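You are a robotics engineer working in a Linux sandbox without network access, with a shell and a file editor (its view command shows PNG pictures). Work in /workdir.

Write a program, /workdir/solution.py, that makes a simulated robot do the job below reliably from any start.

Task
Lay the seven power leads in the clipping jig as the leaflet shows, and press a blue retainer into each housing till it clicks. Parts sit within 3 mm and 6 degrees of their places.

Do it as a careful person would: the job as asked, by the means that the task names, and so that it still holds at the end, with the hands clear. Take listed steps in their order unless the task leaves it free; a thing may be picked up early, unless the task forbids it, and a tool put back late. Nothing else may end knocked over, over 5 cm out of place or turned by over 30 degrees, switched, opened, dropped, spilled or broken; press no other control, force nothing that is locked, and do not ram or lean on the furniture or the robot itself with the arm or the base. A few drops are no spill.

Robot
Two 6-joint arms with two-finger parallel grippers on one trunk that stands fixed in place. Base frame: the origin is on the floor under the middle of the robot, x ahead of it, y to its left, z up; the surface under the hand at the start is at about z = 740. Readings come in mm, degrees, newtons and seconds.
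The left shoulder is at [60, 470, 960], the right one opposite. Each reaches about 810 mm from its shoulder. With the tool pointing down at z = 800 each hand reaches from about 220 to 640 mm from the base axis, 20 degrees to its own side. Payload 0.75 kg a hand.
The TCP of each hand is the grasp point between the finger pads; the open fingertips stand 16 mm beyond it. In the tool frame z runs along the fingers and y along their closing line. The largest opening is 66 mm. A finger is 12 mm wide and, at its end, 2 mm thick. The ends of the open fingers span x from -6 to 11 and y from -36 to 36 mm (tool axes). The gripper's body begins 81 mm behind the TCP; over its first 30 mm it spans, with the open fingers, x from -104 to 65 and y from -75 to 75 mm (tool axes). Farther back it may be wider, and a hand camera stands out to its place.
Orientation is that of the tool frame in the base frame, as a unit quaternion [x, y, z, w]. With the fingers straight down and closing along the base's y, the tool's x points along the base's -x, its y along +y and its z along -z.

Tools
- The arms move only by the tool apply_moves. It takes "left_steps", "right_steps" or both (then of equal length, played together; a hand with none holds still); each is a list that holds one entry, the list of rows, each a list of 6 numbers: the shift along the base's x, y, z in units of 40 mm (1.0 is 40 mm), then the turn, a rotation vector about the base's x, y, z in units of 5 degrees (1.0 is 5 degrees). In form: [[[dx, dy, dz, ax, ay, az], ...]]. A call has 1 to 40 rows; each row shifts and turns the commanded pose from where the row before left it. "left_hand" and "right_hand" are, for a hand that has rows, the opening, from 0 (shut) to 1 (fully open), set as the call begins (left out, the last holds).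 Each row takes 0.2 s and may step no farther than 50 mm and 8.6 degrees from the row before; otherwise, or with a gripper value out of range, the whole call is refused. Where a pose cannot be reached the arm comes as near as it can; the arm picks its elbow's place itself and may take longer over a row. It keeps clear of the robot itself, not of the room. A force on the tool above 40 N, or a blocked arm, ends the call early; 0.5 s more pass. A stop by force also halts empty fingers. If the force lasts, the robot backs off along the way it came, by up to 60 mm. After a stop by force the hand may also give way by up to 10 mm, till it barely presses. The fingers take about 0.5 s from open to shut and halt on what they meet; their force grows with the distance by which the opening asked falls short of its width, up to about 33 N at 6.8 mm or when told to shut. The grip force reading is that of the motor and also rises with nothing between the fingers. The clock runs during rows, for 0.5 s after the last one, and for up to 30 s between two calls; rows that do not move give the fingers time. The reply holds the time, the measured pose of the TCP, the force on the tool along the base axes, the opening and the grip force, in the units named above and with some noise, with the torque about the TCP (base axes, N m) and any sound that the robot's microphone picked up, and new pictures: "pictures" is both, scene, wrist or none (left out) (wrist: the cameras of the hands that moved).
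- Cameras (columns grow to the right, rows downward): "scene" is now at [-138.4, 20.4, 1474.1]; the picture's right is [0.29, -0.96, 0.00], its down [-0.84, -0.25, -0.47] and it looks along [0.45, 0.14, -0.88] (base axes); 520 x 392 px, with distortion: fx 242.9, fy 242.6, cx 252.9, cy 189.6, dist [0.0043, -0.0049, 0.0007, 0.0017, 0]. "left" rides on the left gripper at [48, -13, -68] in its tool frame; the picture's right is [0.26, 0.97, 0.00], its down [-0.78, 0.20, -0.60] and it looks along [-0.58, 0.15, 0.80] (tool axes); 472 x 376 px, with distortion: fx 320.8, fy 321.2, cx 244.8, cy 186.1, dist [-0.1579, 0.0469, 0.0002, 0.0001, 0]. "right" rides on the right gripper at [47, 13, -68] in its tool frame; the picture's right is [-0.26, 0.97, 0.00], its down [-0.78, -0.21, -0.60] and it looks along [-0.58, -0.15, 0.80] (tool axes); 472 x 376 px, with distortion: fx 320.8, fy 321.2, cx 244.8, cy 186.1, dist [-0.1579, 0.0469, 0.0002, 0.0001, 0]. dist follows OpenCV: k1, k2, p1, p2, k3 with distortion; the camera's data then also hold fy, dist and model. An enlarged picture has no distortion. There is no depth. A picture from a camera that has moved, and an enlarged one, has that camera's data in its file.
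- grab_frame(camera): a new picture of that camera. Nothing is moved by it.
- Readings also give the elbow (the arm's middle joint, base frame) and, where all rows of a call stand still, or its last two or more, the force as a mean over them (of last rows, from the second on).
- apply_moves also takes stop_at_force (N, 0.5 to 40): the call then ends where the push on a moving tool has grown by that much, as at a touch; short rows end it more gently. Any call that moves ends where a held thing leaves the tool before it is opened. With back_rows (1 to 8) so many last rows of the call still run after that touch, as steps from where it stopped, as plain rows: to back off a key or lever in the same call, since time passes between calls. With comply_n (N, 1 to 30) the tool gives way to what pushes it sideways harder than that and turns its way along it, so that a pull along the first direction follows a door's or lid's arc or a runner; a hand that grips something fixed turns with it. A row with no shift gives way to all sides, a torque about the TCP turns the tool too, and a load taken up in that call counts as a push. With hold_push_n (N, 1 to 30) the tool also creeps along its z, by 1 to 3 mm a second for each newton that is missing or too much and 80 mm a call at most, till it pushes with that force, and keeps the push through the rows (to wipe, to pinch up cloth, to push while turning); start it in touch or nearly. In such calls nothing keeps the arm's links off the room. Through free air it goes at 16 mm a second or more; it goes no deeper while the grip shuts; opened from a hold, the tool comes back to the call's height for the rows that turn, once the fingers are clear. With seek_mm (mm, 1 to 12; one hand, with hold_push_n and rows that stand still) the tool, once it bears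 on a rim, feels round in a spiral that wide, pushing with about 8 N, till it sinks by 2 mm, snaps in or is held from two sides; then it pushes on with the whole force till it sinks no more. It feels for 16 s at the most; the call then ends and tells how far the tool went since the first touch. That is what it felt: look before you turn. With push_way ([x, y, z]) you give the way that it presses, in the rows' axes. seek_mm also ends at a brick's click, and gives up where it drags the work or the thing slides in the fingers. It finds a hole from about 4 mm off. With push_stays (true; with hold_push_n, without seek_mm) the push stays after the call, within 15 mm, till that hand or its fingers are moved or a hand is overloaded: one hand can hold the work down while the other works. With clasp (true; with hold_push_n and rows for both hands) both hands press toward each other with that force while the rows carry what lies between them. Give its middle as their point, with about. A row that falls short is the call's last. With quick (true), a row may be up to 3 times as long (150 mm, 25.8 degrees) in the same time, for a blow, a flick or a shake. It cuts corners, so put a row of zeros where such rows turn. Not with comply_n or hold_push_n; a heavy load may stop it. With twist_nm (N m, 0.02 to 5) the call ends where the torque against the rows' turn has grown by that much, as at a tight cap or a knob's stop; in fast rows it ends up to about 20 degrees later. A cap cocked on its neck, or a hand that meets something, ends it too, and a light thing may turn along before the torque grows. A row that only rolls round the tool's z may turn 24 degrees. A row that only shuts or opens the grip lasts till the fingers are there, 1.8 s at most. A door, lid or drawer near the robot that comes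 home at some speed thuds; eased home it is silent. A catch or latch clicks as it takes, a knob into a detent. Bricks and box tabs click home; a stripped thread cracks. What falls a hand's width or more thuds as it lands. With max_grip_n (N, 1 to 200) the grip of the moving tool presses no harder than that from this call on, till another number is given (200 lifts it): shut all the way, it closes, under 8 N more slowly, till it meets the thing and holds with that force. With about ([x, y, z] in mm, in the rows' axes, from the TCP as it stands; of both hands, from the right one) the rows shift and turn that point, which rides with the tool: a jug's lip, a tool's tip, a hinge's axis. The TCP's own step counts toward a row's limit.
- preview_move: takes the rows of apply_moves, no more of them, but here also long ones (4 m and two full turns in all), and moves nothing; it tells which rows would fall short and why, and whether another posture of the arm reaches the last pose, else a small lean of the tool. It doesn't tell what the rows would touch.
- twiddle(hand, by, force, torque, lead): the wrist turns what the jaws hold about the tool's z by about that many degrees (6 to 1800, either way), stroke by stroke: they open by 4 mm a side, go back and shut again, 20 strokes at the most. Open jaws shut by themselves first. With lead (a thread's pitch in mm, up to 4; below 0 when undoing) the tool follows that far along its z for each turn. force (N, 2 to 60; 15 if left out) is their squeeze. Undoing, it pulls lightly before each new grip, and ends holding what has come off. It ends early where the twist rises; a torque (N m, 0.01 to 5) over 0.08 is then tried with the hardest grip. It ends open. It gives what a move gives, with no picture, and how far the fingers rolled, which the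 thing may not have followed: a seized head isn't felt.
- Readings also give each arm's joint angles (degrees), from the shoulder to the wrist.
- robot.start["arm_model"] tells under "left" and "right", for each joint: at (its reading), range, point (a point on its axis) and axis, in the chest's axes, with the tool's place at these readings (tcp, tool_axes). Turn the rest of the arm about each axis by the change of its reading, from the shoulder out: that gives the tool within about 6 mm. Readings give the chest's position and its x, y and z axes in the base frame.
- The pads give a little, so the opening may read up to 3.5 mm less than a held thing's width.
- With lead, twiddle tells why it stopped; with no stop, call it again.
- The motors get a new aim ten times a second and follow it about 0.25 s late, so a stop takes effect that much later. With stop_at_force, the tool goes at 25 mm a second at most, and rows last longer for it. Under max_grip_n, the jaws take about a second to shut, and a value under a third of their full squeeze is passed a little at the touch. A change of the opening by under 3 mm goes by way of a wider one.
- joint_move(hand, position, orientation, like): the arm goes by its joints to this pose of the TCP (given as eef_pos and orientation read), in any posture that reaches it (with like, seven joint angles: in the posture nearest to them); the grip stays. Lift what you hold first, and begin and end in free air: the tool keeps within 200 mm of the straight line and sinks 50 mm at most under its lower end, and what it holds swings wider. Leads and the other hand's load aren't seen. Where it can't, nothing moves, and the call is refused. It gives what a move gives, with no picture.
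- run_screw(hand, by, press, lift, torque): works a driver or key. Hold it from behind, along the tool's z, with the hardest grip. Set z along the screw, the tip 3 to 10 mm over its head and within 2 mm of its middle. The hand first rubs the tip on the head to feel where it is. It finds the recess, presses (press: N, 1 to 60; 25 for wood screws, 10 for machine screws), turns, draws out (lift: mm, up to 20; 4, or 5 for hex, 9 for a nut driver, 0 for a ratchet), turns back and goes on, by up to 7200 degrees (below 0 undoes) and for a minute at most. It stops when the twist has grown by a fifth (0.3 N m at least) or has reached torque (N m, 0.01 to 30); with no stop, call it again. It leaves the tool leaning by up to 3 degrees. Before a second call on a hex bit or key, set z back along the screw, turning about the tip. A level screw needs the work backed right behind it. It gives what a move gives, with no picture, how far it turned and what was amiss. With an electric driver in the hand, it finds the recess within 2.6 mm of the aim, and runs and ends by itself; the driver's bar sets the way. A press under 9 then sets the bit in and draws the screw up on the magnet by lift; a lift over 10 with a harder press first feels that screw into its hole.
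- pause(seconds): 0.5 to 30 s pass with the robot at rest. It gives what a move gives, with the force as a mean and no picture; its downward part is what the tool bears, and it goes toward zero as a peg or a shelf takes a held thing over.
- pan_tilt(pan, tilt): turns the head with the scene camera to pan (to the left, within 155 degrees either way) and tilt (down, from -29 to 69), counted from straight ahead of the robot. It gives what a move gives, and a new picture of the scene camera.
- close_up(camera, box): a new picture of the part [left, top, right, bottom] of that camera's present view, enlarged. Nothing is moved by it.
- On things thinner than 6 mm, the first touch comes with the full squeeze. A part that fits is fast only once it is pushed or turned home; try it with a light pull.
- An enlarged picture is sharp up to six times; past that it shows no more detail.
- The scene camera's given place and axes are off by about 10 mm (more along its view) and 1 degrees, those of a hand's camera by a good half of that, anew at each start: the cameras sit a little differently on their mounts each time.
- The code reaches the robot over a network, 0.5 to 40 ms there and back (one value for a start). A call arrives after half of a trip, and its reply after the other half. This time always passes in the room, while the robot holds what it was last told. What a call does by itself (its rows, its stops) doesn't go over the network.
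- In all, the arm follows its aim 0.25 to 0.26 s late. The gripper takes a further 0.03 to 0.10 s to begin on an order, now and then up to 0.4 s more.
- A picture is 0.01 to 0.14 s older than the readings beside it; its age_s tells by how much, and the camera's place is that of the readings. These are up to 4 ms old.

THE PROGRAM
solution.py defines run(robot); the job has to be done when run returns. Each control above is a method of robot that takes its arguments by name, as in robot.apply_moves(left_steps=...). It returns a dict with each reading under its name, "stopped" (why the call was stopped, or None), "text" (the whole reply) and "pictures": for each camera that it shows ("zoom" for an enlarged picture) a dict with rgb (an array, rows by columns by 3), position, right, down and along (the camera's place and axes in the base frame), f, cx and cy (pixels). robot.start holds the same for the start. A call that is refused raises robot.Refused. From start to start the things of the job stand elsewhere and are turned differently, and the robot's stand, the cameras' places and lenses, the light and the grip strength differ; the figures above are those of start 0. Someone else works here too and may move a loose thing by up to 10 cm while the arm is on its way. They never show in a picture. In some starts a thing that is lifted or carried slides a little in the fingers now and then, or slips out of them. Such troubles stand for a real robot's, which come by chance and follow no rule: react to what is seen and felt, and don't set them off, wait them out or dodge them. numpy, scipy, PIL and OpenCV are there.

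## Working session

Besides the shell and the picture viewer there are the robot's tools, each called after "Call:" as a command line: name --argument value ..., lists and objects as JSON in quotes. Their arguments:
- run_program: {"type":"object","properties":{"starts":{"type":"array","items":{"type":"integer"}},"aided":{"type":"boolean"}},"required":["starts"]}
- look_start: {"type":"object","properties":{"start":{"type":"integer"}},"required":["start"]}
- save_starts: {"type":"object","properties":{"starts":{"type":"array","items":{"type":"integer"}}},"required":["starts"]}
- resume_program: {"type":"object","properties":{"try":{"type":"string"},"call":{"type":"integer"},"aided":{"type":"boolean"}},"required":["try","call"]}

Start 0 reads:
clock: 0.0
left_eef_pos: [424.8, 296.3, 1016.0]
left_orientation: [0.0, 1.0, 0.003, -0.007]
left_force: [-0.4, 1.3, 0.1]
left_torque: [0.04, -0.01, 0.01]
left_gripper_width: 65.9
left_grasp_force: 0.1
left_joint angles: [25.5, 9.6, 0.0, 86.1, 0.0, 85.2, 25.4]
left_elbow: [158.1, 422.9, 1246.1]
right_eef_pos: [346.6, -60.9, 996.1]
right_orientation: [-0.003, 1.0, -0.006, -0.005]
right_force: [0.6, 0.4, -0.2]
right_torque: [0.04, 0.05, -0.03]
right_gripper_width: 65.9
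right_grasp_force: 0.1
right_joint angles: [54.9, 30.3, 0.0, 58.3, 0.1, 92.3, 54.6]
right_elbow: [177.1, -304.0, 1188.9]
chest position: [0.0, 0.1, 960.2]
chest axes: [[1.0, 0.0004, 0.0], [-0.0004, 1.0, 0.0], [0.0, 0.0, 1.0]]
head pan, tilt: [16.6, 61.9]
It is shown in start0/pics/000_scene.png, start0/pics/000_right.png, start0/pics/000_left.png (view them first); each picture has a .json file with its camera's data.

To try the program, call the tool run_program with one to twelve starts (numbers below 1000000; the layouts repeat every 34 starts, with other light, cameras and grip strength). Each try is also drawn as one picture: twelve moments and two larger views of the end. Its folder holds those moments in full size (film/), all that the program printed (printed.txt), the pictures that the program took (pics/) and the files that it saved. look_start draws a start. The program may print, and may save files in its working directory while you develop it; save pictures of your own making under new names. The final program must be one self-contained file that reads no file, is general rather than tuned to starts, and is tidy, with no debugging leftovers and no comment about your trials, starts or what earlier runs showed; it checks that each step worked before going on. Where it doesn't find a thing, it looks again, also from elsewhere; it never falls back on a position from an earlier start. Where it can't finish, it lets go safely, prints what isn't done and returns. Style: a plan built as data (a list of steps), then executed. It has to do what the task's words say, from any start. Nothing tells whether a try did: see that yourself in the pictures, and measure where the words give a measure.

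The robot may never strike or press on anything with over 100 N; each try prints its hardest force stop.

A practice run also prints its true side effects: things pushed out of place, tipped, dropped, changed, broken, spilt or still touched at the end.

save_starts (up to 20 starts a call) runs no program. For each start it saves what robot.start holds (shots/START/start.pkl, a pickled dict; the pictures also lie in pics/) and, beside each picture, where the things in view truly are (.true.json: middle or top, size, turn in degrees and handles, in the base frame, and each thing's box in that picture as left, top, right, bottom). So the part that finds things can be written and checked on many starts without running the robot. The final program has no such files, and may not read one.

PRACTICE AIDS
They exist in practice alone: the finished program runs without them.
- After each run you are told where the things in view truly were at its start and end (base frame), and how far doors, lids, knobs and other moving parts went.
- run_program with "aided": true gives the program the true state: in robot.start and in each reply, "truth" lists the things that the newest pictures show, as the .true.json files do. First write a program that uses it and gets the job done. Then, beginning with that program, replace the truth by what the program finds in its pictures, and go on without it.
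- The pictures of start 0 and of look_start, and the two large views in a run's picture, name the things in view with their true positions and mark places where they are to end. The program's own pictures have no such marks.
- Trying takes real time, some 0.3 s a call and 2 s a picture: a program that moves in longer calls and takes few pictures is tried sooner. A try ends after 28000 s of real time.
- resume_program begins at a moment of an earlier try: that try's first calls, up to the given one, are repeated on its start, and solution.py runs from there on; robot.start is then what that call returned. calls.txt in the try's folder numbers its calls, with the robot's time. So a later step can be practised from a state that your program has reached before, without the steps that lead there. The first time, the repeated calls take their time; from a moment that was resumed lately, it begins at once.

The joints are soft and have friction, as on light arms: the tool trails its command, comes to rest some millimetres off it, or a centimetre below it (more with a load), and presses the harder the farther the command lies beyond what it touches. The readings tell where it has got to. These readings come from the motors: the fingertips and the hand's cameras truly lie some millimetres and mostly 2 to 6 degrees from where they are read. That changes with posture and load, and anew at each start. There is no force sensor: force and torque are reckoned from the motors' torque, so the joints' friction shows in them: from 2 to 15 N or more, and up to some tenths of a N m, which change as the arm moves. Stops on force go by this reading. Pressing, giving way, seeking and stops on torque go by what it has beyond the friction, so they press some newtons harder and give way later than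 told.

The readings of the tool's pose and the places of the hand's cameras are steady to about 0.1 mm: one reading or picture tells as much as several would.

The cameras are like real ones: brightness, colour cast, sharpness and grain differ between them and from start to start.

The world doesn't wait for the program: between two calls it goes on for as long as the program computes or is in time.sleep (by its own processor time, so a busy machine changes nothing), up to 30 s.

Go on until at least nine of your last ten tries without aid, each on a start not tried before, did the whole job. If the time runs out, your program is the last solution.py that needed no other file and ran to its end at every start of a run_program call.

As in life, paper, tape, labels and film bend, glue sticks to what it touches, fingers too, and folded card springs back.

```bash
cd /workdir; ls -laR . | head -50; cat start0/pics/*.json; nproc; free -g; python3 -c "import sys,cv2,scipy,numpy;print(sys.version,cv2.__version__,scipy.__version__,numpy.__version__)"
```

```text
.:
total 16
drwxr-xr-x  4 agent agent 4096 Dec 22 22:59 .
drwxr-xr-x 22 root  root  4096 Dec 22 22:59 ..
drwxr-xr-x  2 agent agent 4096 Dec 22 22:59 pics
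drwxr-xr-x  3 agent agent 4096 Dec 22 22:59 start0

./pics:
total 8
drwxr-xr-x 2 agent agent 4096 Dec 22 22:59 .
drwxr-xr-x 4 agent agent 4096 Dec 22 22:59 ..

./start0:
total 12
drwxr-xr-x 3 agent agent 4096 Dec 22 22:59 .
drwxr-xr-x 4 agent agent 4096 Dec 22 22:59 ..
drwxr-xr-x 2 agent agent 4096 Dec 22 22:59 pics

./start0/pics:
total 752
drwxr-xr-x 2 agent agent   4096 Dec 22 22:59 .
drwxr-xr-x 3 agent agent   4096 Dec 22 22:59 ..
-rw-r--r-- 1 agent agent    272 Jan  1  1970 000_left.json
-rw-r--r-- 1 agent agent 239352 Jan  1  1970 000_left.png
-rw-r--r-- 1 agent agent    274 Jan  1  1970 000_right.json
-rw-r--r-- 1 agent agent 224267 Jan  1  1970 000_right.png
-rw-r--r-- 1 agent agent    273 Jan  1  1970 000_scene.json
-rw-r--r-- 1 agent agent 279269 Jan  1  1970 000_scene.png
{"position": [378.5, 283.5, 1084.1], "right": [-0.2546, 0.9669, 0.0113], "down": [0.7841, 0.1996, 0.5877], "along": [0.566, 0.1585, -0.809], "f": 320.8, "cx": 244.8, "cy": 186.1, "fy": 321.2, "dist": [-0.1579, 0.0469, 0.0002, 0.0001, 0], "model": "radial", "age_s": 0.065}{"position": [301.2, -47.5, 1064.4], "right": [0.2514, 0.9677, -0.0145], "down": [0.783, -0.1946, 0.5907], "along": [0.5689, -0.1599, -0.8068], "f": 320.8, "cx": 244.8, "cy": 186.1, "fy": 321.2, "dist": [-0.1579, 0.0469, 0.0002, 0.0001, 0], "model": "radial", "age_s": 0.07}{"position": [-138.4, 20.4, 1474.1], "right": [0.2868, -0.958, 0.0], "down": [-0.8448, -0.2529, -0.4715], "along": [0.4517, 0.1352, -0.8819], "f": 242.9, "cx": 252.9, "cy": 189.6, "fy": 242.6, "dist": [0.0043, -0.0049, 0.0007, 0.0017, 0], "model": "radial", "age_s": 0.075}2
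               total        used        free      shared  buff/cache   available
Mem:               3           0           3           0           0           3
Swap:              0           0           0
3.13.15 (main, Aug  5 2026, 12:25:43) [GCC 15.3.0] 4.12.0 1.16.1 2.3.5
```

View /workdir/start0/pics/000_scene.png

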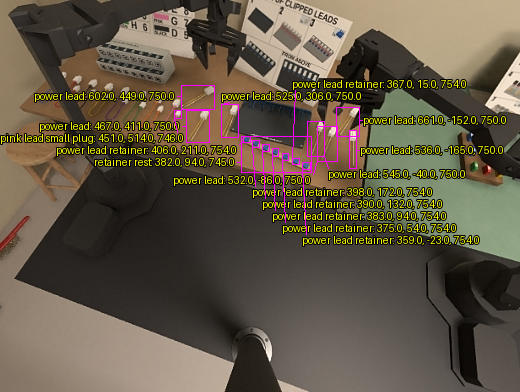

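View /workdir/start0/pics/000_right.png

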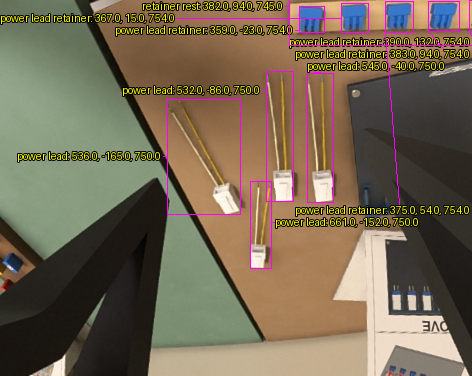

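View /workdir/start0/pics/000_left.png

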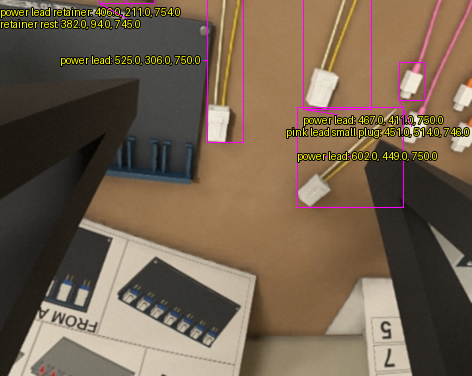

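Call:
save_starts --starts '[0,1,2,3,4,5,6,7,8,9,10,11,12,13,14,15,16,17,18,19]'

```text
shots/0: start.pkl, pics/000_scene.true.json, pics/000_right.true.json, pics/000_left.true.json
shots/1: start.pkl, pics/000_scene.true.json, pics/000_right.true.json, pics/000_left.true.json
shots/2: start.pkl, pics/000_scene.true.json, pics/000_right.true.json, pics/000_left.true.json
shots/3: start.pkl, pics/000_scene.true.json, pics/000_right.true.json, pics/000_left.true.json
shots/4: start.pkl, pics/000_scene.true.json, pics/000_right.true.json, pics/000_left.true.json
shots/5: start.pkl, pics/000_scene.true.json, pics/000_right.true.json, pics/000_left.true.json
shots/6: start.pkl, pics/000_scene.true.json, pics/000_right.true.json, pics/000_left.true.json
shots/7: start.pkl, pics/000_scene.true.json, pics/000_right.true.json, pics/000_left.true.json
shots/8: start.pkl, pics/000_scene.true.json, pics/000_right.true.json, pics/000_left.true.json
shots/9: start.pkl, pics/000_scene.true.json, pics/000_right.true.json, pics/000_left.true.json
shots/10: start.pkl, pics/000_scene.true.json, pics/000_right.true.json, pics/000_left.true.json
shots/11: start.pkl, pics/000_scene.true.json, pics/000_right.true.json, pics/000_left.true.json
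shots/12: start.pkl, pics/000_scene.true.json, pics/000_right.true.json, pics/000_left.true.json
shots/13: start.pkl, pics/000_scene.true.json, pics/000_right.true.json, pics/000_left.true.json
shots/14: start.pkl, pics/000_scene.true.json, pics/000_right.true.json, pics/000_left.true.json
shots/15: start.pkl, pics/000_scene.true.json, pics/000_right.true.json, pics/000_left.true.json
shots/16: start.pkl, pics/000_scene.true.json, pics/000_right.true.json, pics/000_left.true.json
shots/17: start.pkl, pics/000_scene.true.json, pics/000_right.true.json, pics/000_left.true.json
shots/18: start.pkl, pics/000_scene.true.json, pics/000_right.true.json, pics/000_left.true.json
shots/19: start.pkl, pics/000_scene.true.json, pics/000_right.true.json, pics/000_left.true.json
```

```bash
cd /workdir; cat > solution.py <<'EOF'
import numpy as np
from PIL import Image
def run(robot):
    s=robot.start
    print({k:v for k,v in s.items() if k not in('pictures','text')})
    print(s['text'])
    print([m for m in dir(robot) if not m.startswith('__')])
    r=robot.close_up(camera='scene',box=[235,0,365,100])
    print(r['text'])
    print({k:v for k,v in r['pictures']['zoom'].items() if k!='rgb'}, r['pictures']['zoom']['rgb'].shape)
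    r=robot.close_up(camera='scene',box=[225,90,335,175])
    r=robot.pan_tilt(pan=10,tilt=45)
    print(r['text'])
EOF
```

```text
(no output)
```

Call:
run_program --starts '[0]' --aided true

```text
start 0: the program ran to its end; ended at 1 s after 3 calls; force stops 0; side effects: none; picture: runs/002_start0/film.png
truly, at the start (base frame, mm): power lead middle [525.0, 306.0, 750.0], turned -87.0 degrees; power lead middle [467.0, 411.0, 750.0], turned -92.0 degrees; power lead middle [602.0, 449.0, 750.0], turned -121.0 degrees; power lead middle [545.0, -40.0, 750.0], turned -95.0 degrees; power lead middle [532.0, -86.0, 750.0], turned -99.0 degrees; power lead middle [661.0, -152.0, 750.0], turned -108.0 degrees; power lead middle [536.0, -165.0, 750.0], turned -83.0 degrees; power lead retainer middle [406.0, 211.0, 754.0], turned -98.0 degrees; power lead retainer middle [398.0, 172.0, 754.0], turned -102.0 degrees; power lead retainer middle [390.0, 132.0, 754.0], turned -99.0 degrees; power lead retainer middle [383.0, 94.0, 754.0], turned -101.0 degrees; power lead retainer middle [375.0, 54.0, 754.0], turned -99.0 degrees; power lead retainer middle [367.0, 15.0, 754.0], turned -100.0 degrees; power lead retainer middle [359.0, -23.0, 754.0], turned -107.0 degrees; retainer rest middle [382.0, 94.0, 745.0], turned -101.0 degrees; pink lead small plug middle [451.0, 514.0, 746.0], turned -90.0 degrees
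truly, at the end (base frame, mm): power lead middle [525.0, 306.0, 750.0], turned -87.0 degrees; power lead middle [467.0, 411.0, 750.0], turned -92.0 degrees; power lead middle [602.0, 449.0, 750.0], turned -121.0 degrees; power lead middle [545.0, -40.0, 750.0], turned -95.0 degrees; power lead middle [532.0, -86.0, 750.0], turned -99.0 degrees; power lead middle [661.0, -152.0, 750.0], turned -108.0 degrees; power lead middle [536.0, -165.0, 750.0], turned -83.0 degrees; power lead retainer middle [406.0, 211.0, 754.0], turned -98.0 degrees; power lead retainer middle [398.0, 172.0, 754.0], turned -102.0 degrees; power lead retainer middle [390.0, 132.0, 754.0], turned -99.0 degrees; power lead retainer middle [383.0, 94.0, 754.0], turned -101.0 degrees; power lead retainer middle [375.0, 54.0, 754.0], turned -99.0 degrees; power lead retainer middle [367.0, 15.0, 754.0], turned -100.0 degrees; power lead retainer middle [359.0, -23.0, 754.0], turned -107.0 degrees; retainer rest middle [382.0, 94.0, 745.0], turned -101.0 degrees; pink lead small plug middle [451.0, 514.0, 746.0], turned -90.0 degrees
right': {'at': [54.91, 30.33, 0.0, 58.34, 0.15, 92.32, 54.61], 'range': [[-175.0, 175.0], [-104.0, 70.0], [0.0, 0.0], [2.0, 178.0], [-175.0, 175.0], [-105.0, 126.0], [-175.0, 175.0]], 'point': [[60.0, -470.0, -48.1], [60.0, -470.0, 0.0], [60.0, -470.0, 0.0], [176.6, -304.0, 228.9], [291.6, -140.4, 233.5], [349.0, -58.6, 235.8], [347.8, -59.9, 131.1]], 'axis': [[0.0, 0.0, 1.0], [-0.8183, 0.5748, 0.0], [0.0, 0.0, 0.0], [-0.8183, 0.5748, 0.0], [0.5747, 0.8181, 0.0232], [-0.8183, 0.5748, 0.0026], [-0.0121, -0.0126, -0.9998]], 'slides': [False, False, False, False, False, False, False], 'tcp': [346.7, -61.1, 36.1], 'tool_axes': [[-0.9999, -0.0045, 0.0113], [-0.0047, 0.9999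, -0.0126], [-0.0113, -0.0126, -0.9999]]}}}
clock: 0.0
left_eef_pos: [424.8, 296.3, 1016.0]
left_orientation: [0.0, 1.0, 0.003, -0.007]
left_force: [-0.4, 1.3, 0.1]
left_torque: [0.04, -0.01, 0.01]
left_gripper_width: 65.9
left_grasp_force: 0.1
left_joint angles: [25.5, 9.6, 0.0, 86.1, 0.0, 85.2, 25.4]
left_elbow: [158.1, 422.9, 1246.1]
right_eef_pos: [346.6, -60.9, 996.1]
right_orientation: [-0.003, 1.0, -0.006, -0.005]
right_force: [0.6, 0.4, -0.2]
right_torque: [0.04, 0.05, -0.03]
right_gripper_width: 65.9
right_grasp_force: 0.1
right_joint angles: [54.9, 30.3, 0.0, 58.3, 0.1, 92.3, 54.6]
right_elbow: [177.1, -304.0, 1188.9]
chest position: [0.0, 0.1, 960.2]
chest axes: [[1.0, 0.0004, 0.0], [-0.0004, 1.0, 0.0], [0.0, 0.0, 1.0]]
head pan, tilt: [16.6, 61.9]
['Refused', '_answer', '_n', 'start']
3.90 times; it has an f, cx and cy of its own
{'position': array([-138.4,   20.4, 1474.1]), 'right': array([ 0.2866, -0.958 ,  0.    ]), 'down': array([-0.8449, -0.2528, -0.4715]), 'along': array([ 0.4517,  0.1351, -0.8819]), 'f': 947.0, 'cx': 77.4, 'cy': 740.7, 'age_s': 0.095} (392, 520, 3)
clock: 1.2
left_eef_pos: [425.2, 296.6, 1016.0]
left_orientation: [0.0, 1.0, 0.005, -0.006]
left_force: [-0.9, 0.5, -0.5]
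left_torque: [-0.09, 0.04, 0.04]
left_gripper_width: 65.9
left_grasp_force: 0.0
left_joint angles: [25.5, 9.6, 0.0, 86.1, -0.2, 85.2, 25.4]
left_elbow: [158.1, 422.9, 1246.1]
right_eef_pos: [346.5, -60.9, 996.1]
right_orientation: [-0.003, 1.0, -0.006, -0.006]
right_force: [-0.3, 0.2, 0.6]
right_torque: [-0.16, -0.01, -0.01]
right_gripper_width: 65.9
right_grasp_force: 0.0
right_joint angles: [54.9, 30.3, 0.0, 58.3, 0.2, 92.3, 54.6]
right_elbow: [177.1, -304.0, 1188.9]
chest position: [0.0, 0.1, 960.2]
chest axes: [[1.0, 0.0, 0.0], [0.0, 1.0, 0.0], [0.0, 0.0, 1.0]]
head pan, tilt: [10.1, 45.0]
```

```bash
cd /workdir; ls -R runs/002_start0; head -c 2500 runs/002_start0/printed.txt; echo; cat shots/0/pics/000_left.true.json
```

```text
runs/002_start0:
calls.txt
film
film.png
pics
printed.txt
solution.py

runs/002_start0/film:
00_0s.png
01_0s.png
02_0s.png
03_1s.png
04_1s.png
05_1s.png
06_1s.png
07_1s.png
08_1s.png
09_1s.png
10_1s.png
11_1s.png

runs/002_start0/pics:
000_left.json
000_left.png
000_right.json
000_right.png
000_scene.json
000_scene.png
001_zoom.json
001_zoom.png
002_zoom.json
002_zoom.png
003_scene.json
003_scene.png
{'stopped': None, 'clock': 0.0, 'left_eef_pos': [424.8, 296.3, 1016.0], 'left_orientation': [0.0, 1.0, 0.003, -0.007], 'left_force': [-0.4, 1.3, 0.1], 'left_torque': [0.04, -0.01, 0.01], 'left_gripper_width': 65.9, 'left_grasp_force': 0.1, 'left_joint angles': [25.5, 9.6, 0.0, 86.1, 0.0, 85.2, 25.4], 'left_elbow': [158.1, 422.9, 1246.1], 'right_eef_pos': [346.6, -60.9, 996.1], 'right_orientation': [-0.003, 1.0, -0.006, -0.005], 'right_force': [0.6, 0.4, -0.2], 'right_torque': [0.04, 0.05, -0.03], 'right_gripper_width': 65.9, 'right_grasp_force': 0.1, 'right_joint angles': [54.9, 30.3, 0.0, 58.3, 0.1, 92.3, 54.6], 'right_elbow': [177.1, -304.0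, 1188.9], 'chest position': [0.0, 0.1, 960.2], 'chest axes': [[1.0, 0.0004, 0.0], [-0.0004, 1.0, 0.0], [0.0, 0.0, 1.0]], 'head pan, tilt': [16.6, 61.9], 'truth': [{'name': 'power lead', 'centre': [525.0, 306.0, 750.0], 'size': [22.0, 20.0, 59.0], 'yaw': -87.0, 'tilt': 90, 'foot_top_z': [740.0, 761.0]}, {'name': 'power lead', 'centre': [467.0, 411.0, 750.0], 'size': [22.0, 20.0, 59.0], 'yaw': -92.0, 'tilt': 90, 'foot_top_z': [740.0, 761.0]}, {'name': 'power lead', 'centre': [602.0, 449.0, 750.0], 'size': [22.0, 20.0, 59.0], 'yaw': -121.0, 'tilt': 90, 'foot_top_z': [740.0, 761.0]}, {'name': 'power lead', 'centre': [545.0, -40.0, 750.0], 'size': [22.0, 20.0, 59.0], 'yaw': -95.0, 'tilt': 90, 'foot_top_z': [740.0, 761.0]}, {'name': 'power lead', 'centre': [532.0, -86.0, 750.0], 'size': [22.0, 20.0, 59.0], 'yaw': -99.0, 'tilt': 90, 'foot_top_z': [740.0, 761.0]}, {'name': 'power lead', 'centre': [661.0, -152.0, 750.0], 'size': [22.0, 20.0, 59.0], 'yaw': -108.0, 'tilt': 90, 'foot_top_z': [740.0, 761.0]}, {'name': 'power lead', 'centre': [536.0, -165.0, 750.0], 'size': [22.0, 20.0, 59.0], 'yaw': -83.0, 'tilt': 90, 'foot_top_z': [740.0, 761.0]}, {'name': 'power lead retainer', 'centre': [406.0, 211.0, 754.0], 'size': [20.0, 8.0, 21.0], 'yaw': -98.0, 'tilt': 90, 'foot_top_z': [750.0, 758.0]}, {'name': 'power lead retainer', 'centre': [398.0, 172.0, 754.0], 'size': [20.0, 8.0, 21.0], 'yaw': -102.0, 'tilt': 90, 'foot_top_z': [750.0, 758.0]}, {'name': 'power lead retainer', 'centre': [390.0, 132.0, 754.0], 'size': [20.0, 8.0, 21.0], 'yaw': -99.0, 'tilt': 90, 'foot_top_z': [750.0, 758.0]}, {'name': 'power lead retainer', 'centre': [383.0, 94.0, 754.0], 'size': [20.0, 8.0, 21.0], 'yaw': -101.0, 'tilt': 90, 'foot_top_z': [750.0, 758.0]}, {'name': 'power lead retainer', 'centre': [375.0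, 54.0, 754.0], 'size': [20.0, 8.0, 21.0], 'yaw': 
{"time_s": 0.0, "things": [{"name": "power lead", "centre": [525.0, 306.0, 750.0], "size": [22.0, 20.0, 59.0], "yaw": -87.0, "tilt": 90, "foot_top_z": [740.0, 761.0], "box": [207, -19, 243, 142]}, {"name": "power lead", "centre": [467.0, 411.0, 750.0], "size": [22.0, 20.0, 59.0], "yaw": -92.0, "tilt": 90, "foot_top_z": [740.0, 761.0], "box": [303, -22, 371, 109]}, {"name": "power lead", "centre": [602.0, 449.0, 750.0], "size": [22.0, 20.0, 59.0], "yaw": -121.0, "tilt": 90, "foot_top_z": [740.0, 761.0], "box": [297, 107, 403, 207]}, {"name": "power lead", "centre": [545.0, -40.0, 750.0], "size": [22.0, 20.0, 59.0], "yaw": -95.0, "tilt": 90, "foot_top_z": [740.0, 761.0]}, {"name": "power lead", "centre": [532.0, -86.0, 750.0], "size": [22.0, 20.0, 59.0], "yaw": -99.0, "tilt": 90, "foot_top_z": [740.0, 761.0]}, {"name": "power lead", "centre": [661.0, -152.0, 750.0], "size": [22.0, 20.0, 59.0], "yaw": -108.0, "tilt": 90, "foot_top_z": [740.0, 761.0]}, {"name": "power lead", "centre": [536.0, -165.0, 750.0], "size": [22.0, 20.0, 59.0], "yaw": -83.0, "tilt": 90, "foot_top_z": [740.0, 761.0]}, {"name": "power lead retainer", "centre": [406.0, 211.0, 754.0], "size": [20.0, 8.0, 21.0], "yaw": -98.0, "tilt": 90, "foot_top_z": [750.0, 758.0], "box": [119, -20, 144, -5]}, {"name": "power lead retainer", "centre": [398.0, 172.0, 754.0], "size": [20.0, 8.0, 21.0], "yaw": -102.0, "tilt": 90, "foot_top_z": [750.0, 758.0]}, {"name": "power lead retainer", "centre": [390.0, 132.0, 754.0], "size": [20.0, 8.0, 21.0], "yaw": -99.0, "tilt": 90, "foot_top_z": [750.0, 758.0]}, {"name": "power lead retainer", "centre": [383.0, 94.0, 754.0], "size": [20.0, 8.0, 21.0], "yaw": -101.0, "tilt": 90, "foot_top_z": [750.0, 758.0]}, {"name": "power lead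 retainer", "centre": [375.0, 54.0, 754.0], "size": [20.0, 8.0, 21.0], "yaw": -99.0, "tilt": 90, "foot_top_z": [750.0, 758.0]}, {"name": "power lead retainer", "centre": [367.0, 15.0, 754.0], "size": [20.0, 8.0, 21.0], "yaw": -100.0, "tilt": 90, "foot_top_z": [750.0, 758.0]}, {"name": "power lead retainer", "centre": [359.0, -23.0, 754.0], "size": [20.0, 8.0, 21.0], "yaw": -107.0, "tilt": 90, "foot_top_z": [750.0, 758.0]}, {"name": "retainer rest", "centre": [382.0, 94.0, 745.0], "size": [272.0, 26.0, 10.0], "yaw": -101.0, "tilt": 0, "foot_top_z": [740.0, 750.0], "box": [99, -20, 154, 3]}, {"name": "pink lead small plug", "centre": [451.0, 514.0, 746.0], "size": [15.0, 12.0, 40.0], "yaw": -90.0, "tilt": 90, "foot_top_z": [740.0, 752.0], "box": [399, 62, 424, 100]}]}
```

View /workdir/runs/002_start0/pics/001_zoom.png

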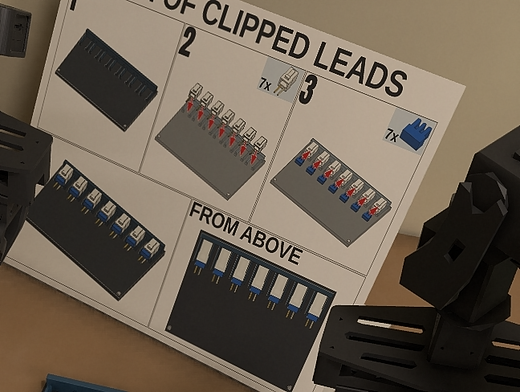

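View /workdir/runs/002_start0/pics/002_zoom.png

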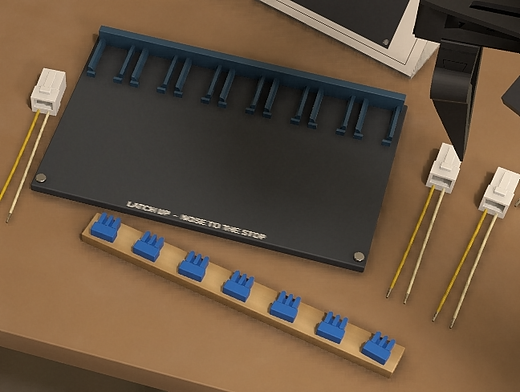

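View /workdir/runs/002_start0/film.png

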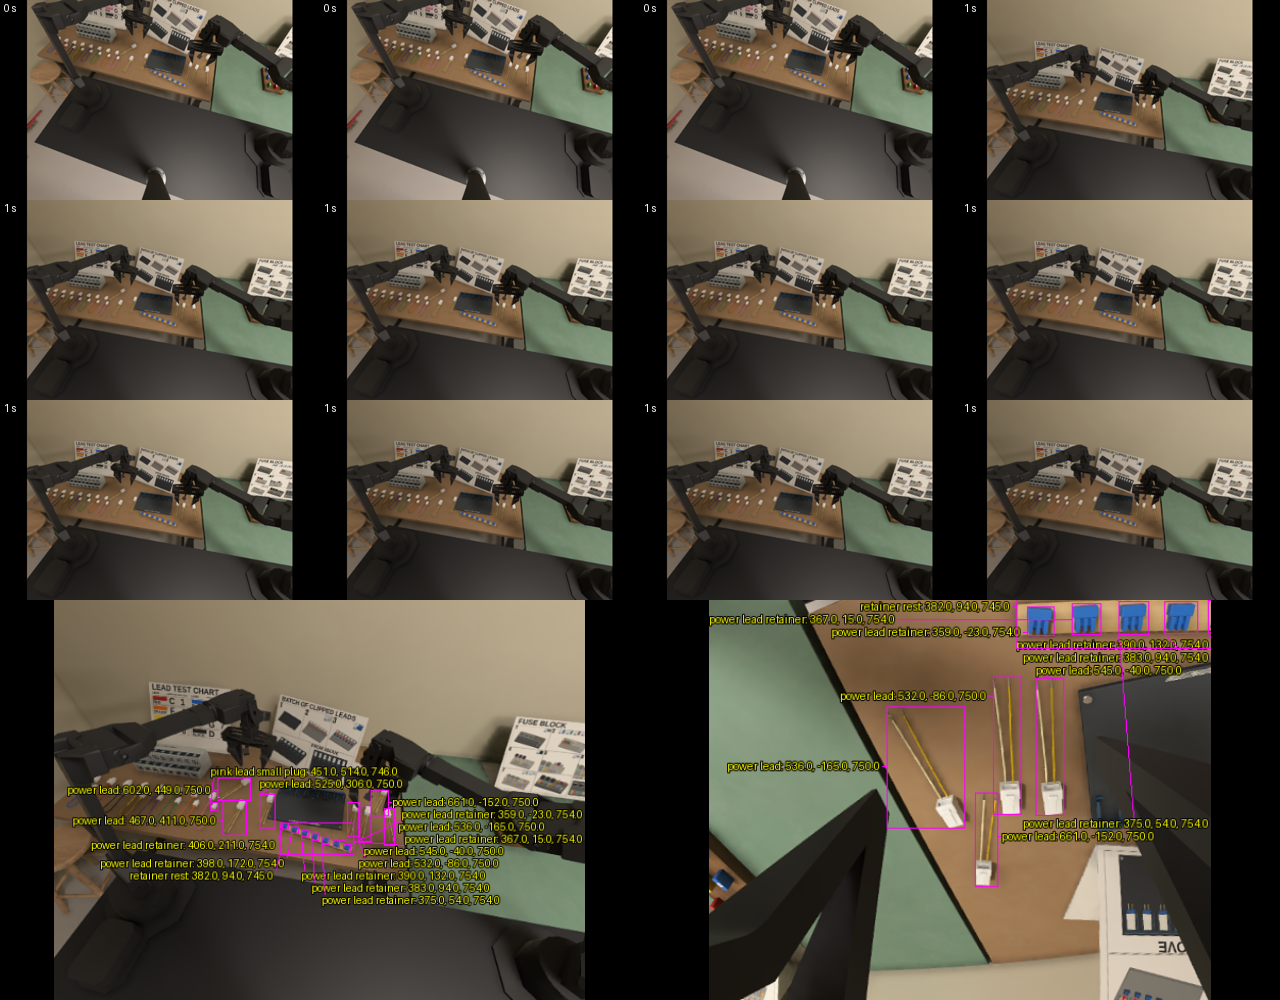

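```bash
cd /workdir; cat > /tmp/m.py <<'EOF'
import pickle,numpy as np,cv2,json
ims=[]
for s in range(20):
    d=pickle.load(open(f'shots/{s}/start.pkl','rb'))
    im=d['pictures']['scene']['rgb'][:220,:,::-1].copy()
    cv2.putText(im,str(s),(5,210),0,0.8,(0,255,255),2)
    ims.append(im)
    T={}
    for c in('scene','left','right'):
        for t in json.load(open(f'shots/{s}/pics/000_{c}.true.json'))['things']:
            T[(t['name'],tuple(t['centre']))]=t
    print(s,'L',d['left_eef_pos'],'R',d['right_eef_pos'],d['head pan, tilt'], d['chest position'])
    print('   rest',[(t['centre'],t['yaw']) for t in T.values() if t['name']=='retainer rest'])
    print('   leads',[(int(t['centre'][0]),int(t['centre'][1]),int(t['yaw'])) for t in T.values() if t['name']=='power lead'])
    print('   other',set(t['name'] for t in T.values() if not t['name'].startswith(('power lead','retainer'))))
rows=[np.hstack(ims[i:i+3]) for i in range(0,18,3)]
cv2.imwrite('/tmp/m.png',np.vstack(rows))
EOF
python3 /tmp/m.py
```

```text
0 L [424.8, 296.3, 1016.0] R [346.6, -60.9, 996.1] [16.6, 61.9] [0.0, 0.1, 960.2]
   rest [([382.0, 94.0, 745.0], -101.0)]
   leads [(525, 306, -87), (467, 411, -92), (602, 449, -121), (545, -40, -95), (532, -86, -99), (661, -152, -108), (536, -165, -83)]
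   other {'pink lead small plug'}
1 L [307.6, 174.6, 1079.5] R [337.6, -100.0, 1020.0] [-2.3, 54.8] [0.0, 0.0, 959.9]
   rest [([269.0, 170.0, 745.0], -83.0)]
   leads [(444, 288, -99), (461, 339, -87), (636, 344, -56), (403, -67, -80), (340, -149, -70), (565, -214, -54), (482, -231, -91)]
   other {'pink lead small plug'}
2 L [429.8, 291.3, 1017.8] R [349.8, -46.9, 1026.7] [4.3, 54.4] [0.0, -0.2, 960.0]
   rest [([342.0, 210.0, 745.0], -81.0)]
   leads [(578, 318, -119), (514, 395, -92), (588, 467, -119), (443, -28, -92), (431, -100, -61), (626, -155, -98), (612, -91, -97)]
   other {'pink lead small plug'}
3 L [354.4, 273.6, 1044.4] R [342.2, -84.3, 1033.2] [-4.9, 54.0] [0.1, -0.0, 960.0]
   rest [([273.0, 95.0, 745.0], -97.0)]
   leads [(539, 333, -102), (369, 397, -86), (582, 453, -82), (431, -31, -103), (345, -113, -59), (476, -92, -109), (526, -183, -83)]
   other {'pink lead small plug'}
4 L [355.5, 218.6, 995.8] R [340.9, -88.4, 1000.4] [9.8, 48.1] [-0.0, -0.0, 960.2]
   rest [([325.0, 104.0, 745.0], -100.0)]
   leads [(601, 354, -71), (492, 364, -73), (628, 455, -101), (521, -32, -89), (412, -93, -107), (647, -72, -95), (413, -163, -69)]
   other {'pink lead small plug'}
5 L [439.6, 331.3, 1016.5] R [335.8, -105.4, 1026.0] [22.6, 43.6] [-0.0, -0.2, 959.8]
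   rest []
   leads [(445, 333, -90), (393, 411, -57), (511, 403, -80), (473, -34, -99), (575, -44, -66), (659, -88, -64), (452, -160, -91)]
   other {'pink lead small plug', 'pink lead large plug'}
6 L [338.4, 99.1, 1009.1] R [365.1, -201.2, 1007.1] [13.7, 54.8] [0.1, 0.0, 959.9]
   rest [([313.0, -28.0, 745.0], -99.0)]
   leads [(546, 207, -92), (381, 318, -110), (571, 335, -114), (500, -122, -68), (449, -199, -77), (588, -196, -75), (461, -275, -89)]
   other {'pink lead small plug'}
7 L [332.6, 118.4, 1000.1] R [435.7, -248.5, 996.6] [-6.3, 52.6] [-0.1, 0.0, 960.0]
   rest [([302.0, 77.0, 745.0], -94.0)]
   leads [(574, 158, -127), (609, 232, -102), (528, 313, -73), (582, -191, -104), (413, -205, -103), (661, -264, -85), (396, -290, -94)]
   other {'pink lead small plug'}
8 L [368.2, 196.0, 998.9] R [387.6, -151.8, 955.0] [6.7, 56.2] [-0.0, 0.1, 960.1]
   rest [([445.0, 61.0, 745.0], -96.0)]
   leads [(583, 232, -94), (697, 246, -106), (627, 325, -96), (634, -123, -85), (549, -217, -86), (716, -193, -84), (628, -245, -91)]
   other {'pink test lead'}
9 L [410.3, 289.9, 1045.7] R [341.2, -85.9, 1013.0] [13.6, 55.8] [0.1, 0.0, 960.0]
   rest [([282.0, 108.0, 745.0], -96.0)]
   leads [(386, 337, -88), (379, 393, -118), (581, 321, -86), (420, -40, -71), (420, -99, -72), (606, -111, -94), (465, -167, -88)]
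   other {'pink lead small plug'}
10 L [326.2, 133.8, 992.1] R [317.2, -154.8, 1057.2] [-4.6, 51.8] [-0.0, -0.0, 960.2]
   rest [([370.0, 89.0, 745.0], -88.0)]
   leads [(531, 235, -81), (630, 282, -77), (536, 349, -100), (606, -141, -73), (480, -210, -65), (634, -214, -81), (551, -276, -89)]
   other {'pink lead small plug'}
11 L [408.9, 346.9, 1056.1] R [352.2, 1.4, 980.4] [14.9, 45.9] [0.0, -0.0, 959.8]
   rest [([317.0, 236.0, 745.0], -77.0)]
   leads [(556, 361, -98), (428, 441, -119), (620, 426, -77), (505, 15, -94), (463, -69, -77), (582, -64, -119), (478, -116, -86)]
   other {'pink lead small plug'}
12 L [339.8, 93.1, 1006.0] R [375.6, -181.2, 982.8] [-10.6, 59.4] [0.0, 0.2, 960.2]
   rest [([302.0, 104.0, 745.0], -84.0)]
   leads [(516, 185, -101), (510, 239, -102), (585, 296, -117), (619, -201, -104), (521, -218, -78), (479, -286, -95), (407, -331, -89)]
   other {'pink lead small plug'}
13 L [374.5, 183.8, 988.2] R [320.5, -147.9, 1067.2] [6.3, 53.3] [0.1, -0.1, 960.0]
   rest [([248.0, 78.0, 745.0], -83.0)]
   leads [(442, 236, -87), (491, 280, -98), (394, 324, -88), (602, -71, -59), (405, -168, -108), (481, -231, -118), (376, -275, -102)]
   other {'pink lead small plug'}
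14 L [446.6, 282.9, 980.3] R [330.5, -122.4, 995.9] [11.5, 63.2] [-0.2, 0.1, 960.1]
   rest [([263.0, 59.0, 745.0], -78.0)]
   leads [(537, 307, -90), (403, 353, -80), (591, 419, -88), (530, -15, -90), (451, -80, -79), (545, -84, -56), (427, -179, -74)]
   other {'pink lead small plug'}
15 L [383.0, 239.7, 1020.9] R [345.6, -68.9, 1022.3] [13.0, 54.9] [-0.1, 0.1, 960.1]
   rest [([323.0, 223.0, 745.0], -101.0)]
   leads [(619, 221, -119), (608, 341, -83), (644, 401, -115), (603, -95, -76), (405, -154, -94), (575, -154, -80), (415, -211, -110)]
   other {'pink lead small plug'}
16 L [323.7, 140.9, 1025.1] R [324.6, -138.9, 1036.3] [4.5, 60.8] [0.1, 0.1, 960.0]
   rest [([316.0, 52.0, 745.0], -92.0)]
   leads [(446, 210, -117), (530, 258, -115), (458, 354, -95), (538, -120, -69), (555, -198, -91), (593, -249, -62), (406, -255, -84)]
   other {'pink lead small plug'}
17 L [342.2, 85.4, 1021.9] R [388.3, -270.3, 983.7] [7.5, 60.6] [-0.1, -0.1, 960.1]
   rest [([279.0, -114.0, 745.0], -92.0)]
   leads [(532, 150, -126), (344, 265, -95), (547, 256, -85), (546, -173, -86), (496, -220, -92), (569, -291, -108), (369, -260, -75)]
   other {'pink lead small plug'}
18 L [343.7, 78.2, 983.7] R [301.5, -183.6, 1078.3] [7.1, 55.6] [-0.0, -0.2, 960.0]
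   rest [([253.0, -11.0, 745.0], -98.0)]
   leads [(495, 218, -110), (420, 300, -99), (466, 358, -91), (475, -142, -88), (391, -191, -101), (496, -217, -90), (364, -269, -120)]
   other {'leaflet'}
19 L [324.1, 139.8, 1000.5] R [371.5, -189.3, 985.5] [-3.8, 50.2] [-0.0, -0.1, 960.0]
   rest [([263.0, 1.0, 745.0], -104.0)]
   leads [(544, 271, -60), (380, 273, -64), (434, 357, -53), (564, -124, -79), (416, -124, -75), (617, -225, -93), (370, -239, -90)]
   other {'pink lead small plug'}
```

View /tmp/m.png

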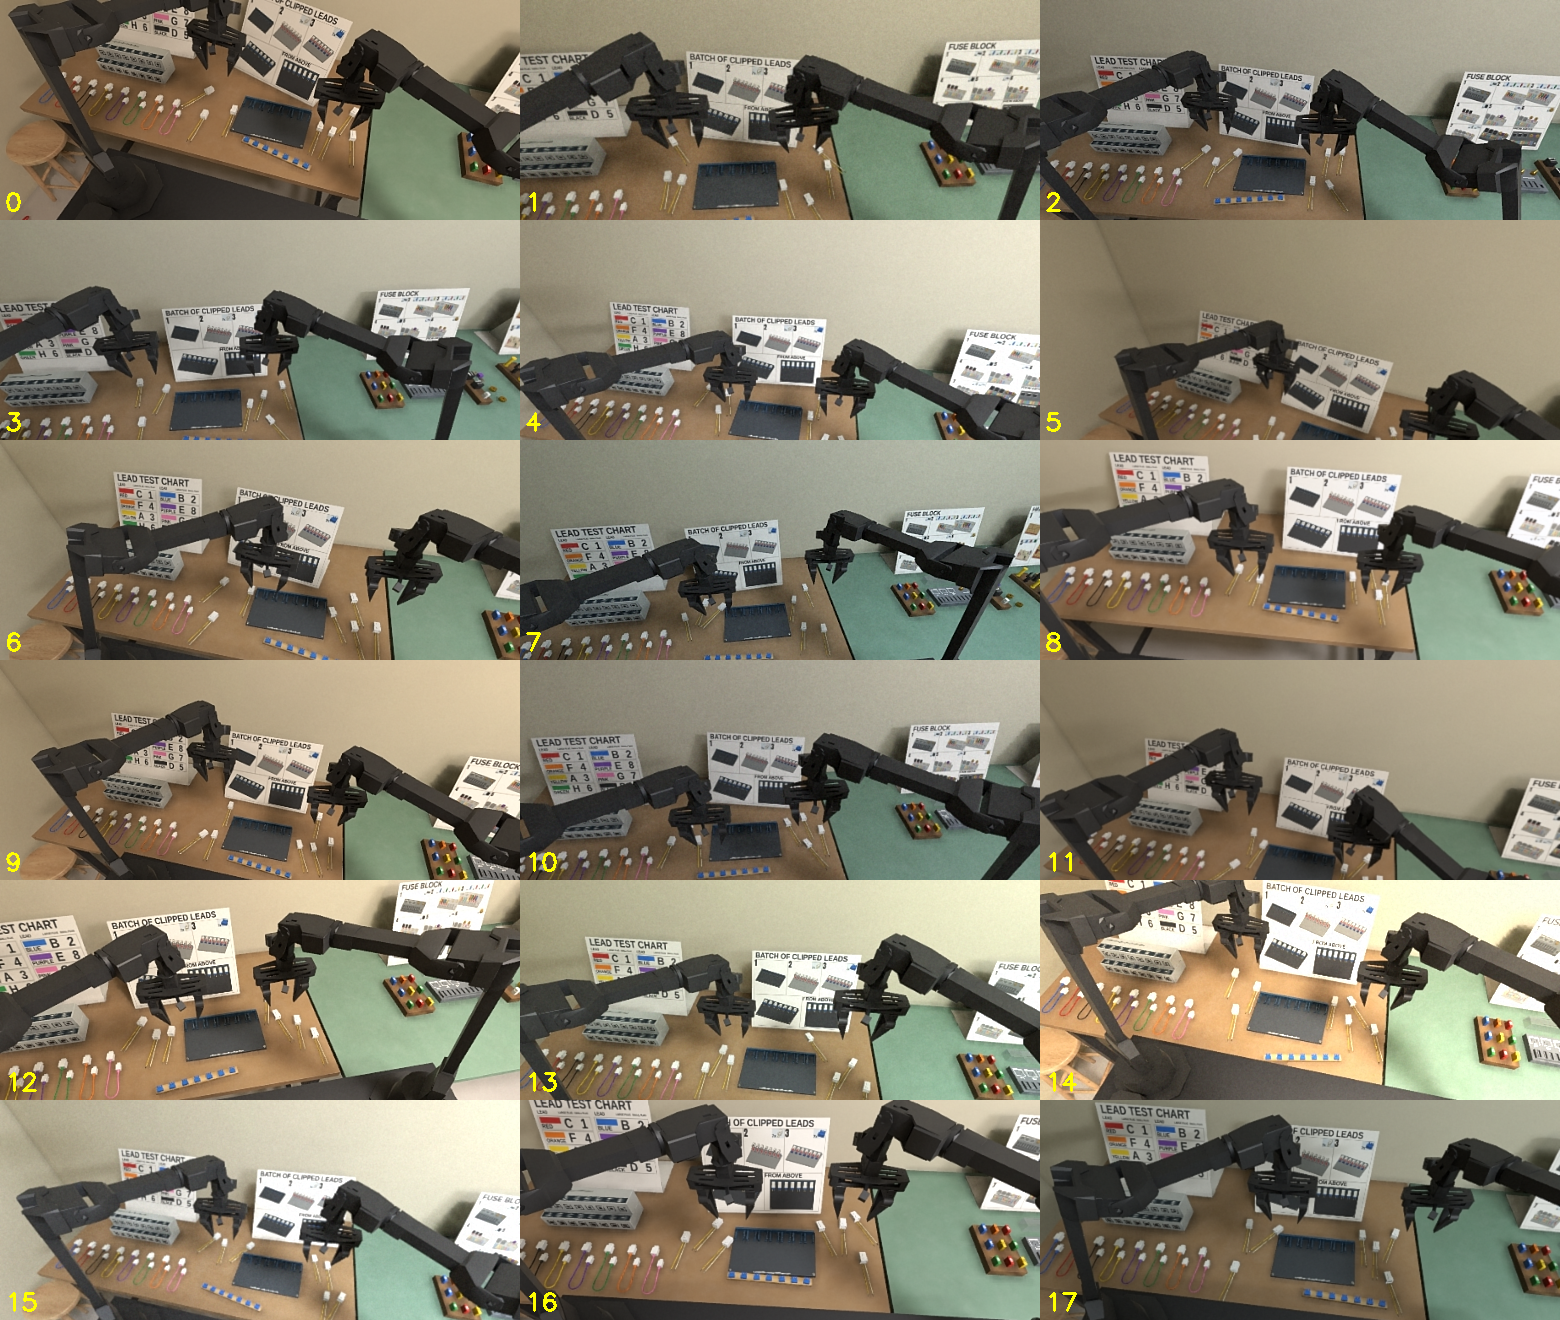

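```bash
mkdir -p /workdir/dev; cd /workdir/dev; cat > lib0.py <<'EOF'
import numpy as np, pickle, os
from scipy.spatial.transform import Rotation as Rot
DOWN=Rot.from_quat([0,1,0,0])
def ori(yaw=0,pitch=0,roll=0):
    # pitch>0: fingers point forward (+x)
    return Rot.from_euler('z',yaw,degrees=True)*Rot.from_euler('y',-pitch,degrees=True)*Rot.from_euler('x',roll,degrees=True)*DOWN
class Dev:
    def __init__(s,robot):
        s.r=robot; s.last=robot.start; s.log=[]
    def pose(s,h):
        return np.array(s.last[h+'_eef_pos']),Rot.from_quat(s.last[h+'_orientation'])
    def keep(s,r):
        s.last=r; s.log.append(r); return r
    def rel(s,h,d,rv=(0,0,0),step=30,hold=1,**kw):
        d=np.array(d,float);rv=np.array(rv,float)
        n=int(max(1,np.ceil(np.linalg.norm(d)/step),np.ceil(np.linalg.norm(rv)/6)))
        rows=[list(d/n/40)+list(rv/n/5)]*n+[[0]*6]*hold
        return s.keep(s.r.apply_moves(**{h+'_steps':[rows]},**kw))
    def go(s,h,p,R=None,**kw):
        p0,R0=s.pose(h)
        rv=(R*R0.inv()).as_rotvec(degrees=True) if R is not None else np.zeros(3)
        r=s.rel(h,np.array(p)-p0,rv,**kw)
        s.show(h,'go %s'%np.round(p,1))
        return r
    def show(s,h,tag=''):
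        p,R=s.pose(h);r=s.last
        print(tag,'t',r['clock'],'p',p,'rv',np.round((R*DOWN.inv()).as_rotvec(degrees=True),1),'F',r[h+'_force'],'w',r[h+'_gripper_width'],'g',r[h+'_grasp_force'],r['stopped'], r.get('sound',''))
    def zoom(s,cam,box):
        r=s.r.close_up(camera=cam,box=[int(b) for b in box]); s.log.append(r); return r['pictures']['zoom']
    def grab(s,cam):
        r=s.r.grab_frame(camera=cam); s.log.append(r); return r['pictures'][cam]
    def save(s):
        pickle.dump(s.log,open('log.pkl','wb'))
EOF
cat > e1.py <<'EOF'
def run(robot):
    d=Dev(robot)
    print(os.getcwd())
    d.go('left',[400,400,1000],ori())
    d.go('right',[520,110,900],ori(),pictures='wrist')
    print(d.last['text']); print(d.last.keys()); print(d.last['truth'])
    d.go('right',[580,110,800],ori(),pictures='wrist')
    d.zoom('right',[120,20,360,210])
    d.go('right',[550,-40,800],ori(),pictures='wrist')
    d.zoom('right',[150,20,330,160])
    d.go('right',[400,54,790],ori(),pictures='wrist')
    d.zoom('right',[150,20,330,160])
    d.go('right',[520,110,960],ori(0,35),pictures='wrist')
    d.zoom('right',[120,20,360,210])
    d.save()
EOF
cat lib0.py e1.py > ../solution.py
```

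```text
(no output)
```

Call:
run_program --starts '[0]' --aided true

```text
start 0: the program ran to its end; ended at 6 s after 10 calls; force stops 0; side effects: none; picture: runs/003_start0/film.png
truly, at the start (base frame, mm): power lead middle [525.0, 306.0, 750.0], turned -87.0 degrees; power lead middle [467.0, 411.0, 750.0], turned -92.0 degrees; power lead middle [602.0, 449.0, 750.0], turned -121.0 degrees; power lead middle [545.0, -40.0, 750.0], turned -95.0 degrees; power lead middle [532.0, -86.0, 750.0], turned -99.0 degrees; power lead middle [661.0, -152.0, 750.0], turned -108.0 degrees; power lead middle [536.0, -165.0, 750.0], turned -83.0 degrees; power lead retainer middle [406.0, 211.0, 754.0], turned -98.0 degrees; power lead retainer middle [398.0, 172.0, 754.0], turned -102.0 degrees; power lead retainer middle [390.0, 132.0, 754.0], turned -99.0 degrees; power lead retainer middle [383.0, 94.0, 754.0], turned -101.0 degrees; power lead retainer middle [375.0, 54.0, 754.0], turned -99.0 degrees; power lead retainer middle [367.0, 15.0, 754.0], turned -100.0 degrees; power lead retainer middle [359.0, -23.0, 754.0], turned -107.0 degrees; retainer rest middle [382.0, 94.0, 745.0], turned -101.0 degrees; pink lead small plug middle [451.0, 514.0, 746.0], turned -90.0 degrees
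truly, at the end (base frame, mm): power lead middle [525.0, 306.0, 750.0], turned -87.0 degrees; power lead middle [467.0, 411.0, 750.0], turned -92.0 degrees; power lead middle [602.0, 449.0, 750.0], turned -121.0 degrees; power lead middle [545.0, -40.0, 750.0], turned -95.0 degrees; power lead middle [532.0, -86.0, 750.0], turned -99.0 degrees; power lead middle [661.0, -152.0, 750.0], turned -108.0 degrees; power lead middle [536.0, -165.0, 750.0], turned -83.0 degrees; power lead retainer middle [406.0, 211.0, 754.0], turned -98.0 degrees; power lead retainer middle [398.0, 172.0, 754.0], turned -102.0 degrees; power lead retainer middle [390.0, 132.0, 754.0], turned -99.0 degrees; power lead retainer middle [383.0, 94.0, 754.0], turned -101.0 degrees; power lead retainer middle [375.0, 54.0, 754.0], turned -99.0 degrees; power lead retainer middle [367.0, 15.0, 754.0], turned -100.0 degrees; power lead retainer middle [359.0, -23.0, 754.0], turned -107.0 degrees; retainer rest middle [382.0, 94.0, 745.0], turned -101.0 degrees; pink lead small plug middle [451.0, 514.0, 746.0], turned -90.0 degrees
: 90, 'foot_top_z': [740.0, 761.0]}, {'name': 'power lead', 'centre': [602.0, 449.0, 750.0], 'size': [22.0, 20.0, 59.0], 'yaw': -121.0, 'tilt': 90, 'foot_top_z': [740.0, 761.0]}, {'name': 'power lead', 'centre': [545.0, -40.0, 750.0], 'size': [22.0, 20.0, 59.0], 'yaw': -95.0, 'tilt': 90, 'foot_top_z': [740.0, 761.0]}, {'name': 'power lead', 'centre': [532.0, -86.0, 750.0], 'size': [22.0, 20.0, 59.0], 'yaw': -99.0, 'tilt': 90, 'foot_top_z': [740.0, 761.0]}, {'name': 'power lead', 'centre': [661.0, -152.0, 750.0], 'size': [22.0, 20.0, 59.0], 'yaw': -108.0, 'tilt': 90, 'foot_top_z': [740.0, 761.0]}, {'name': 'power lead', 'centre': [536.0, -165.0, 750.0], 'size': [22.0, 20.0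, 59.0], 'yaw': -83.0, 'tilt': 90, 'foot_top_z': [740.0, 761.0]}, {'name': 'power lead retainer', 'centre': [406.0, 211.0, 754.0], 'size': [20.0, 8.0, 21.0], 'yaw': -98.0, 'tilt': 90, 'foot_top_z': [750.0, 758.0]}, {'name': 'power lead retainer', 'centre': [398.0, 172.0, 754.0], 'size': [20.0, 8.0, 21.0], 'yaw': -102.0, 'tilt': 90, 'foot_top_z': [750.0, 758.0]}, {'name': 'power lead retainer', 'centre': [390.0, 132.0, 754.0], 'size': [20.0, 8.0, 21.0], 'yaw': -99.0, 'tilt': 90, 'foot_top_z': [750.0, 758.0]}, {'name': 'power lead retainer', 'centre': [383.0, 94.0, 754.0], 'size': [20.0, 8.0, 21.0], 'yaw': -101.0, 'tilt': 90, 'foot_top_z': [750.0, 758.0]}, {'name': 'power lead retainer', 'centre': [375.0, 54.0, 754.0], 'size': [20.0, 8.0, 21.0], 'yaw': -99.0, 'tilt': 90, 'foot_top_z': [750.0, 758.0]}, {'name': 'power lead retainer', 'centre': [367.0, 15.0, 754.0], 'size': [20.0, 8.0, 21.0], 'yaw': -100.0, 'tilt': 90, 'foot_top_z': [750.0, 758.0]}, {'name': 'power lead retainer', 'centre': [359.0, -23.0, 754.0], 'size': [20.0, 8.0, 21.0], 'yaw': -107.0, 'tilt': 90, 'foot_top_z': [750.0, 758.0]}, {'name': 'retainer rest', 'centre': [382.0, 94.0, 745.0], 'size': [272.0, 26.0, 10.0], 'yaw': -101.0, 'tilt': 0, 'foot_top_z': [740.0, 750.0]}, {'name': 'pink lead small plug', 'centre': [451.0, 514.0, 746.0], 'size': [15.0, 12.0, 40.0], 'yaw': -90.0, 'tilt': 90, 'foot_top_z': [740.0, 752.0]}]
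go [580 110 800] t 3.4 p [393.5 -12.6 967.1] rv [-0.6  0.5  0.2] F [-3.9, -6.3, 0.0] w 65.9 g 0.1 None 
go [550 -40 800] t 4.3 p [415.1 -19.5 948.9] rv [-0.3  0.3  0. ] F [-2.3, -4.1, 0.8] w 65.9 g 0.1 None 
go [400  54 790] t 5.7 p [401.7  16.9 859.3] rv [-0.7  0.5  0.3] F [0.5, 1.2, -1.4] w 65.9 g 0.1 None 
go [520 110 960] t 6.4 p [404.5  19.2 868.1] rv [ 0.3 -0.7  0.2] F [-1.6, -1.0, 0.6] w 65.9 g 0.0 None
```

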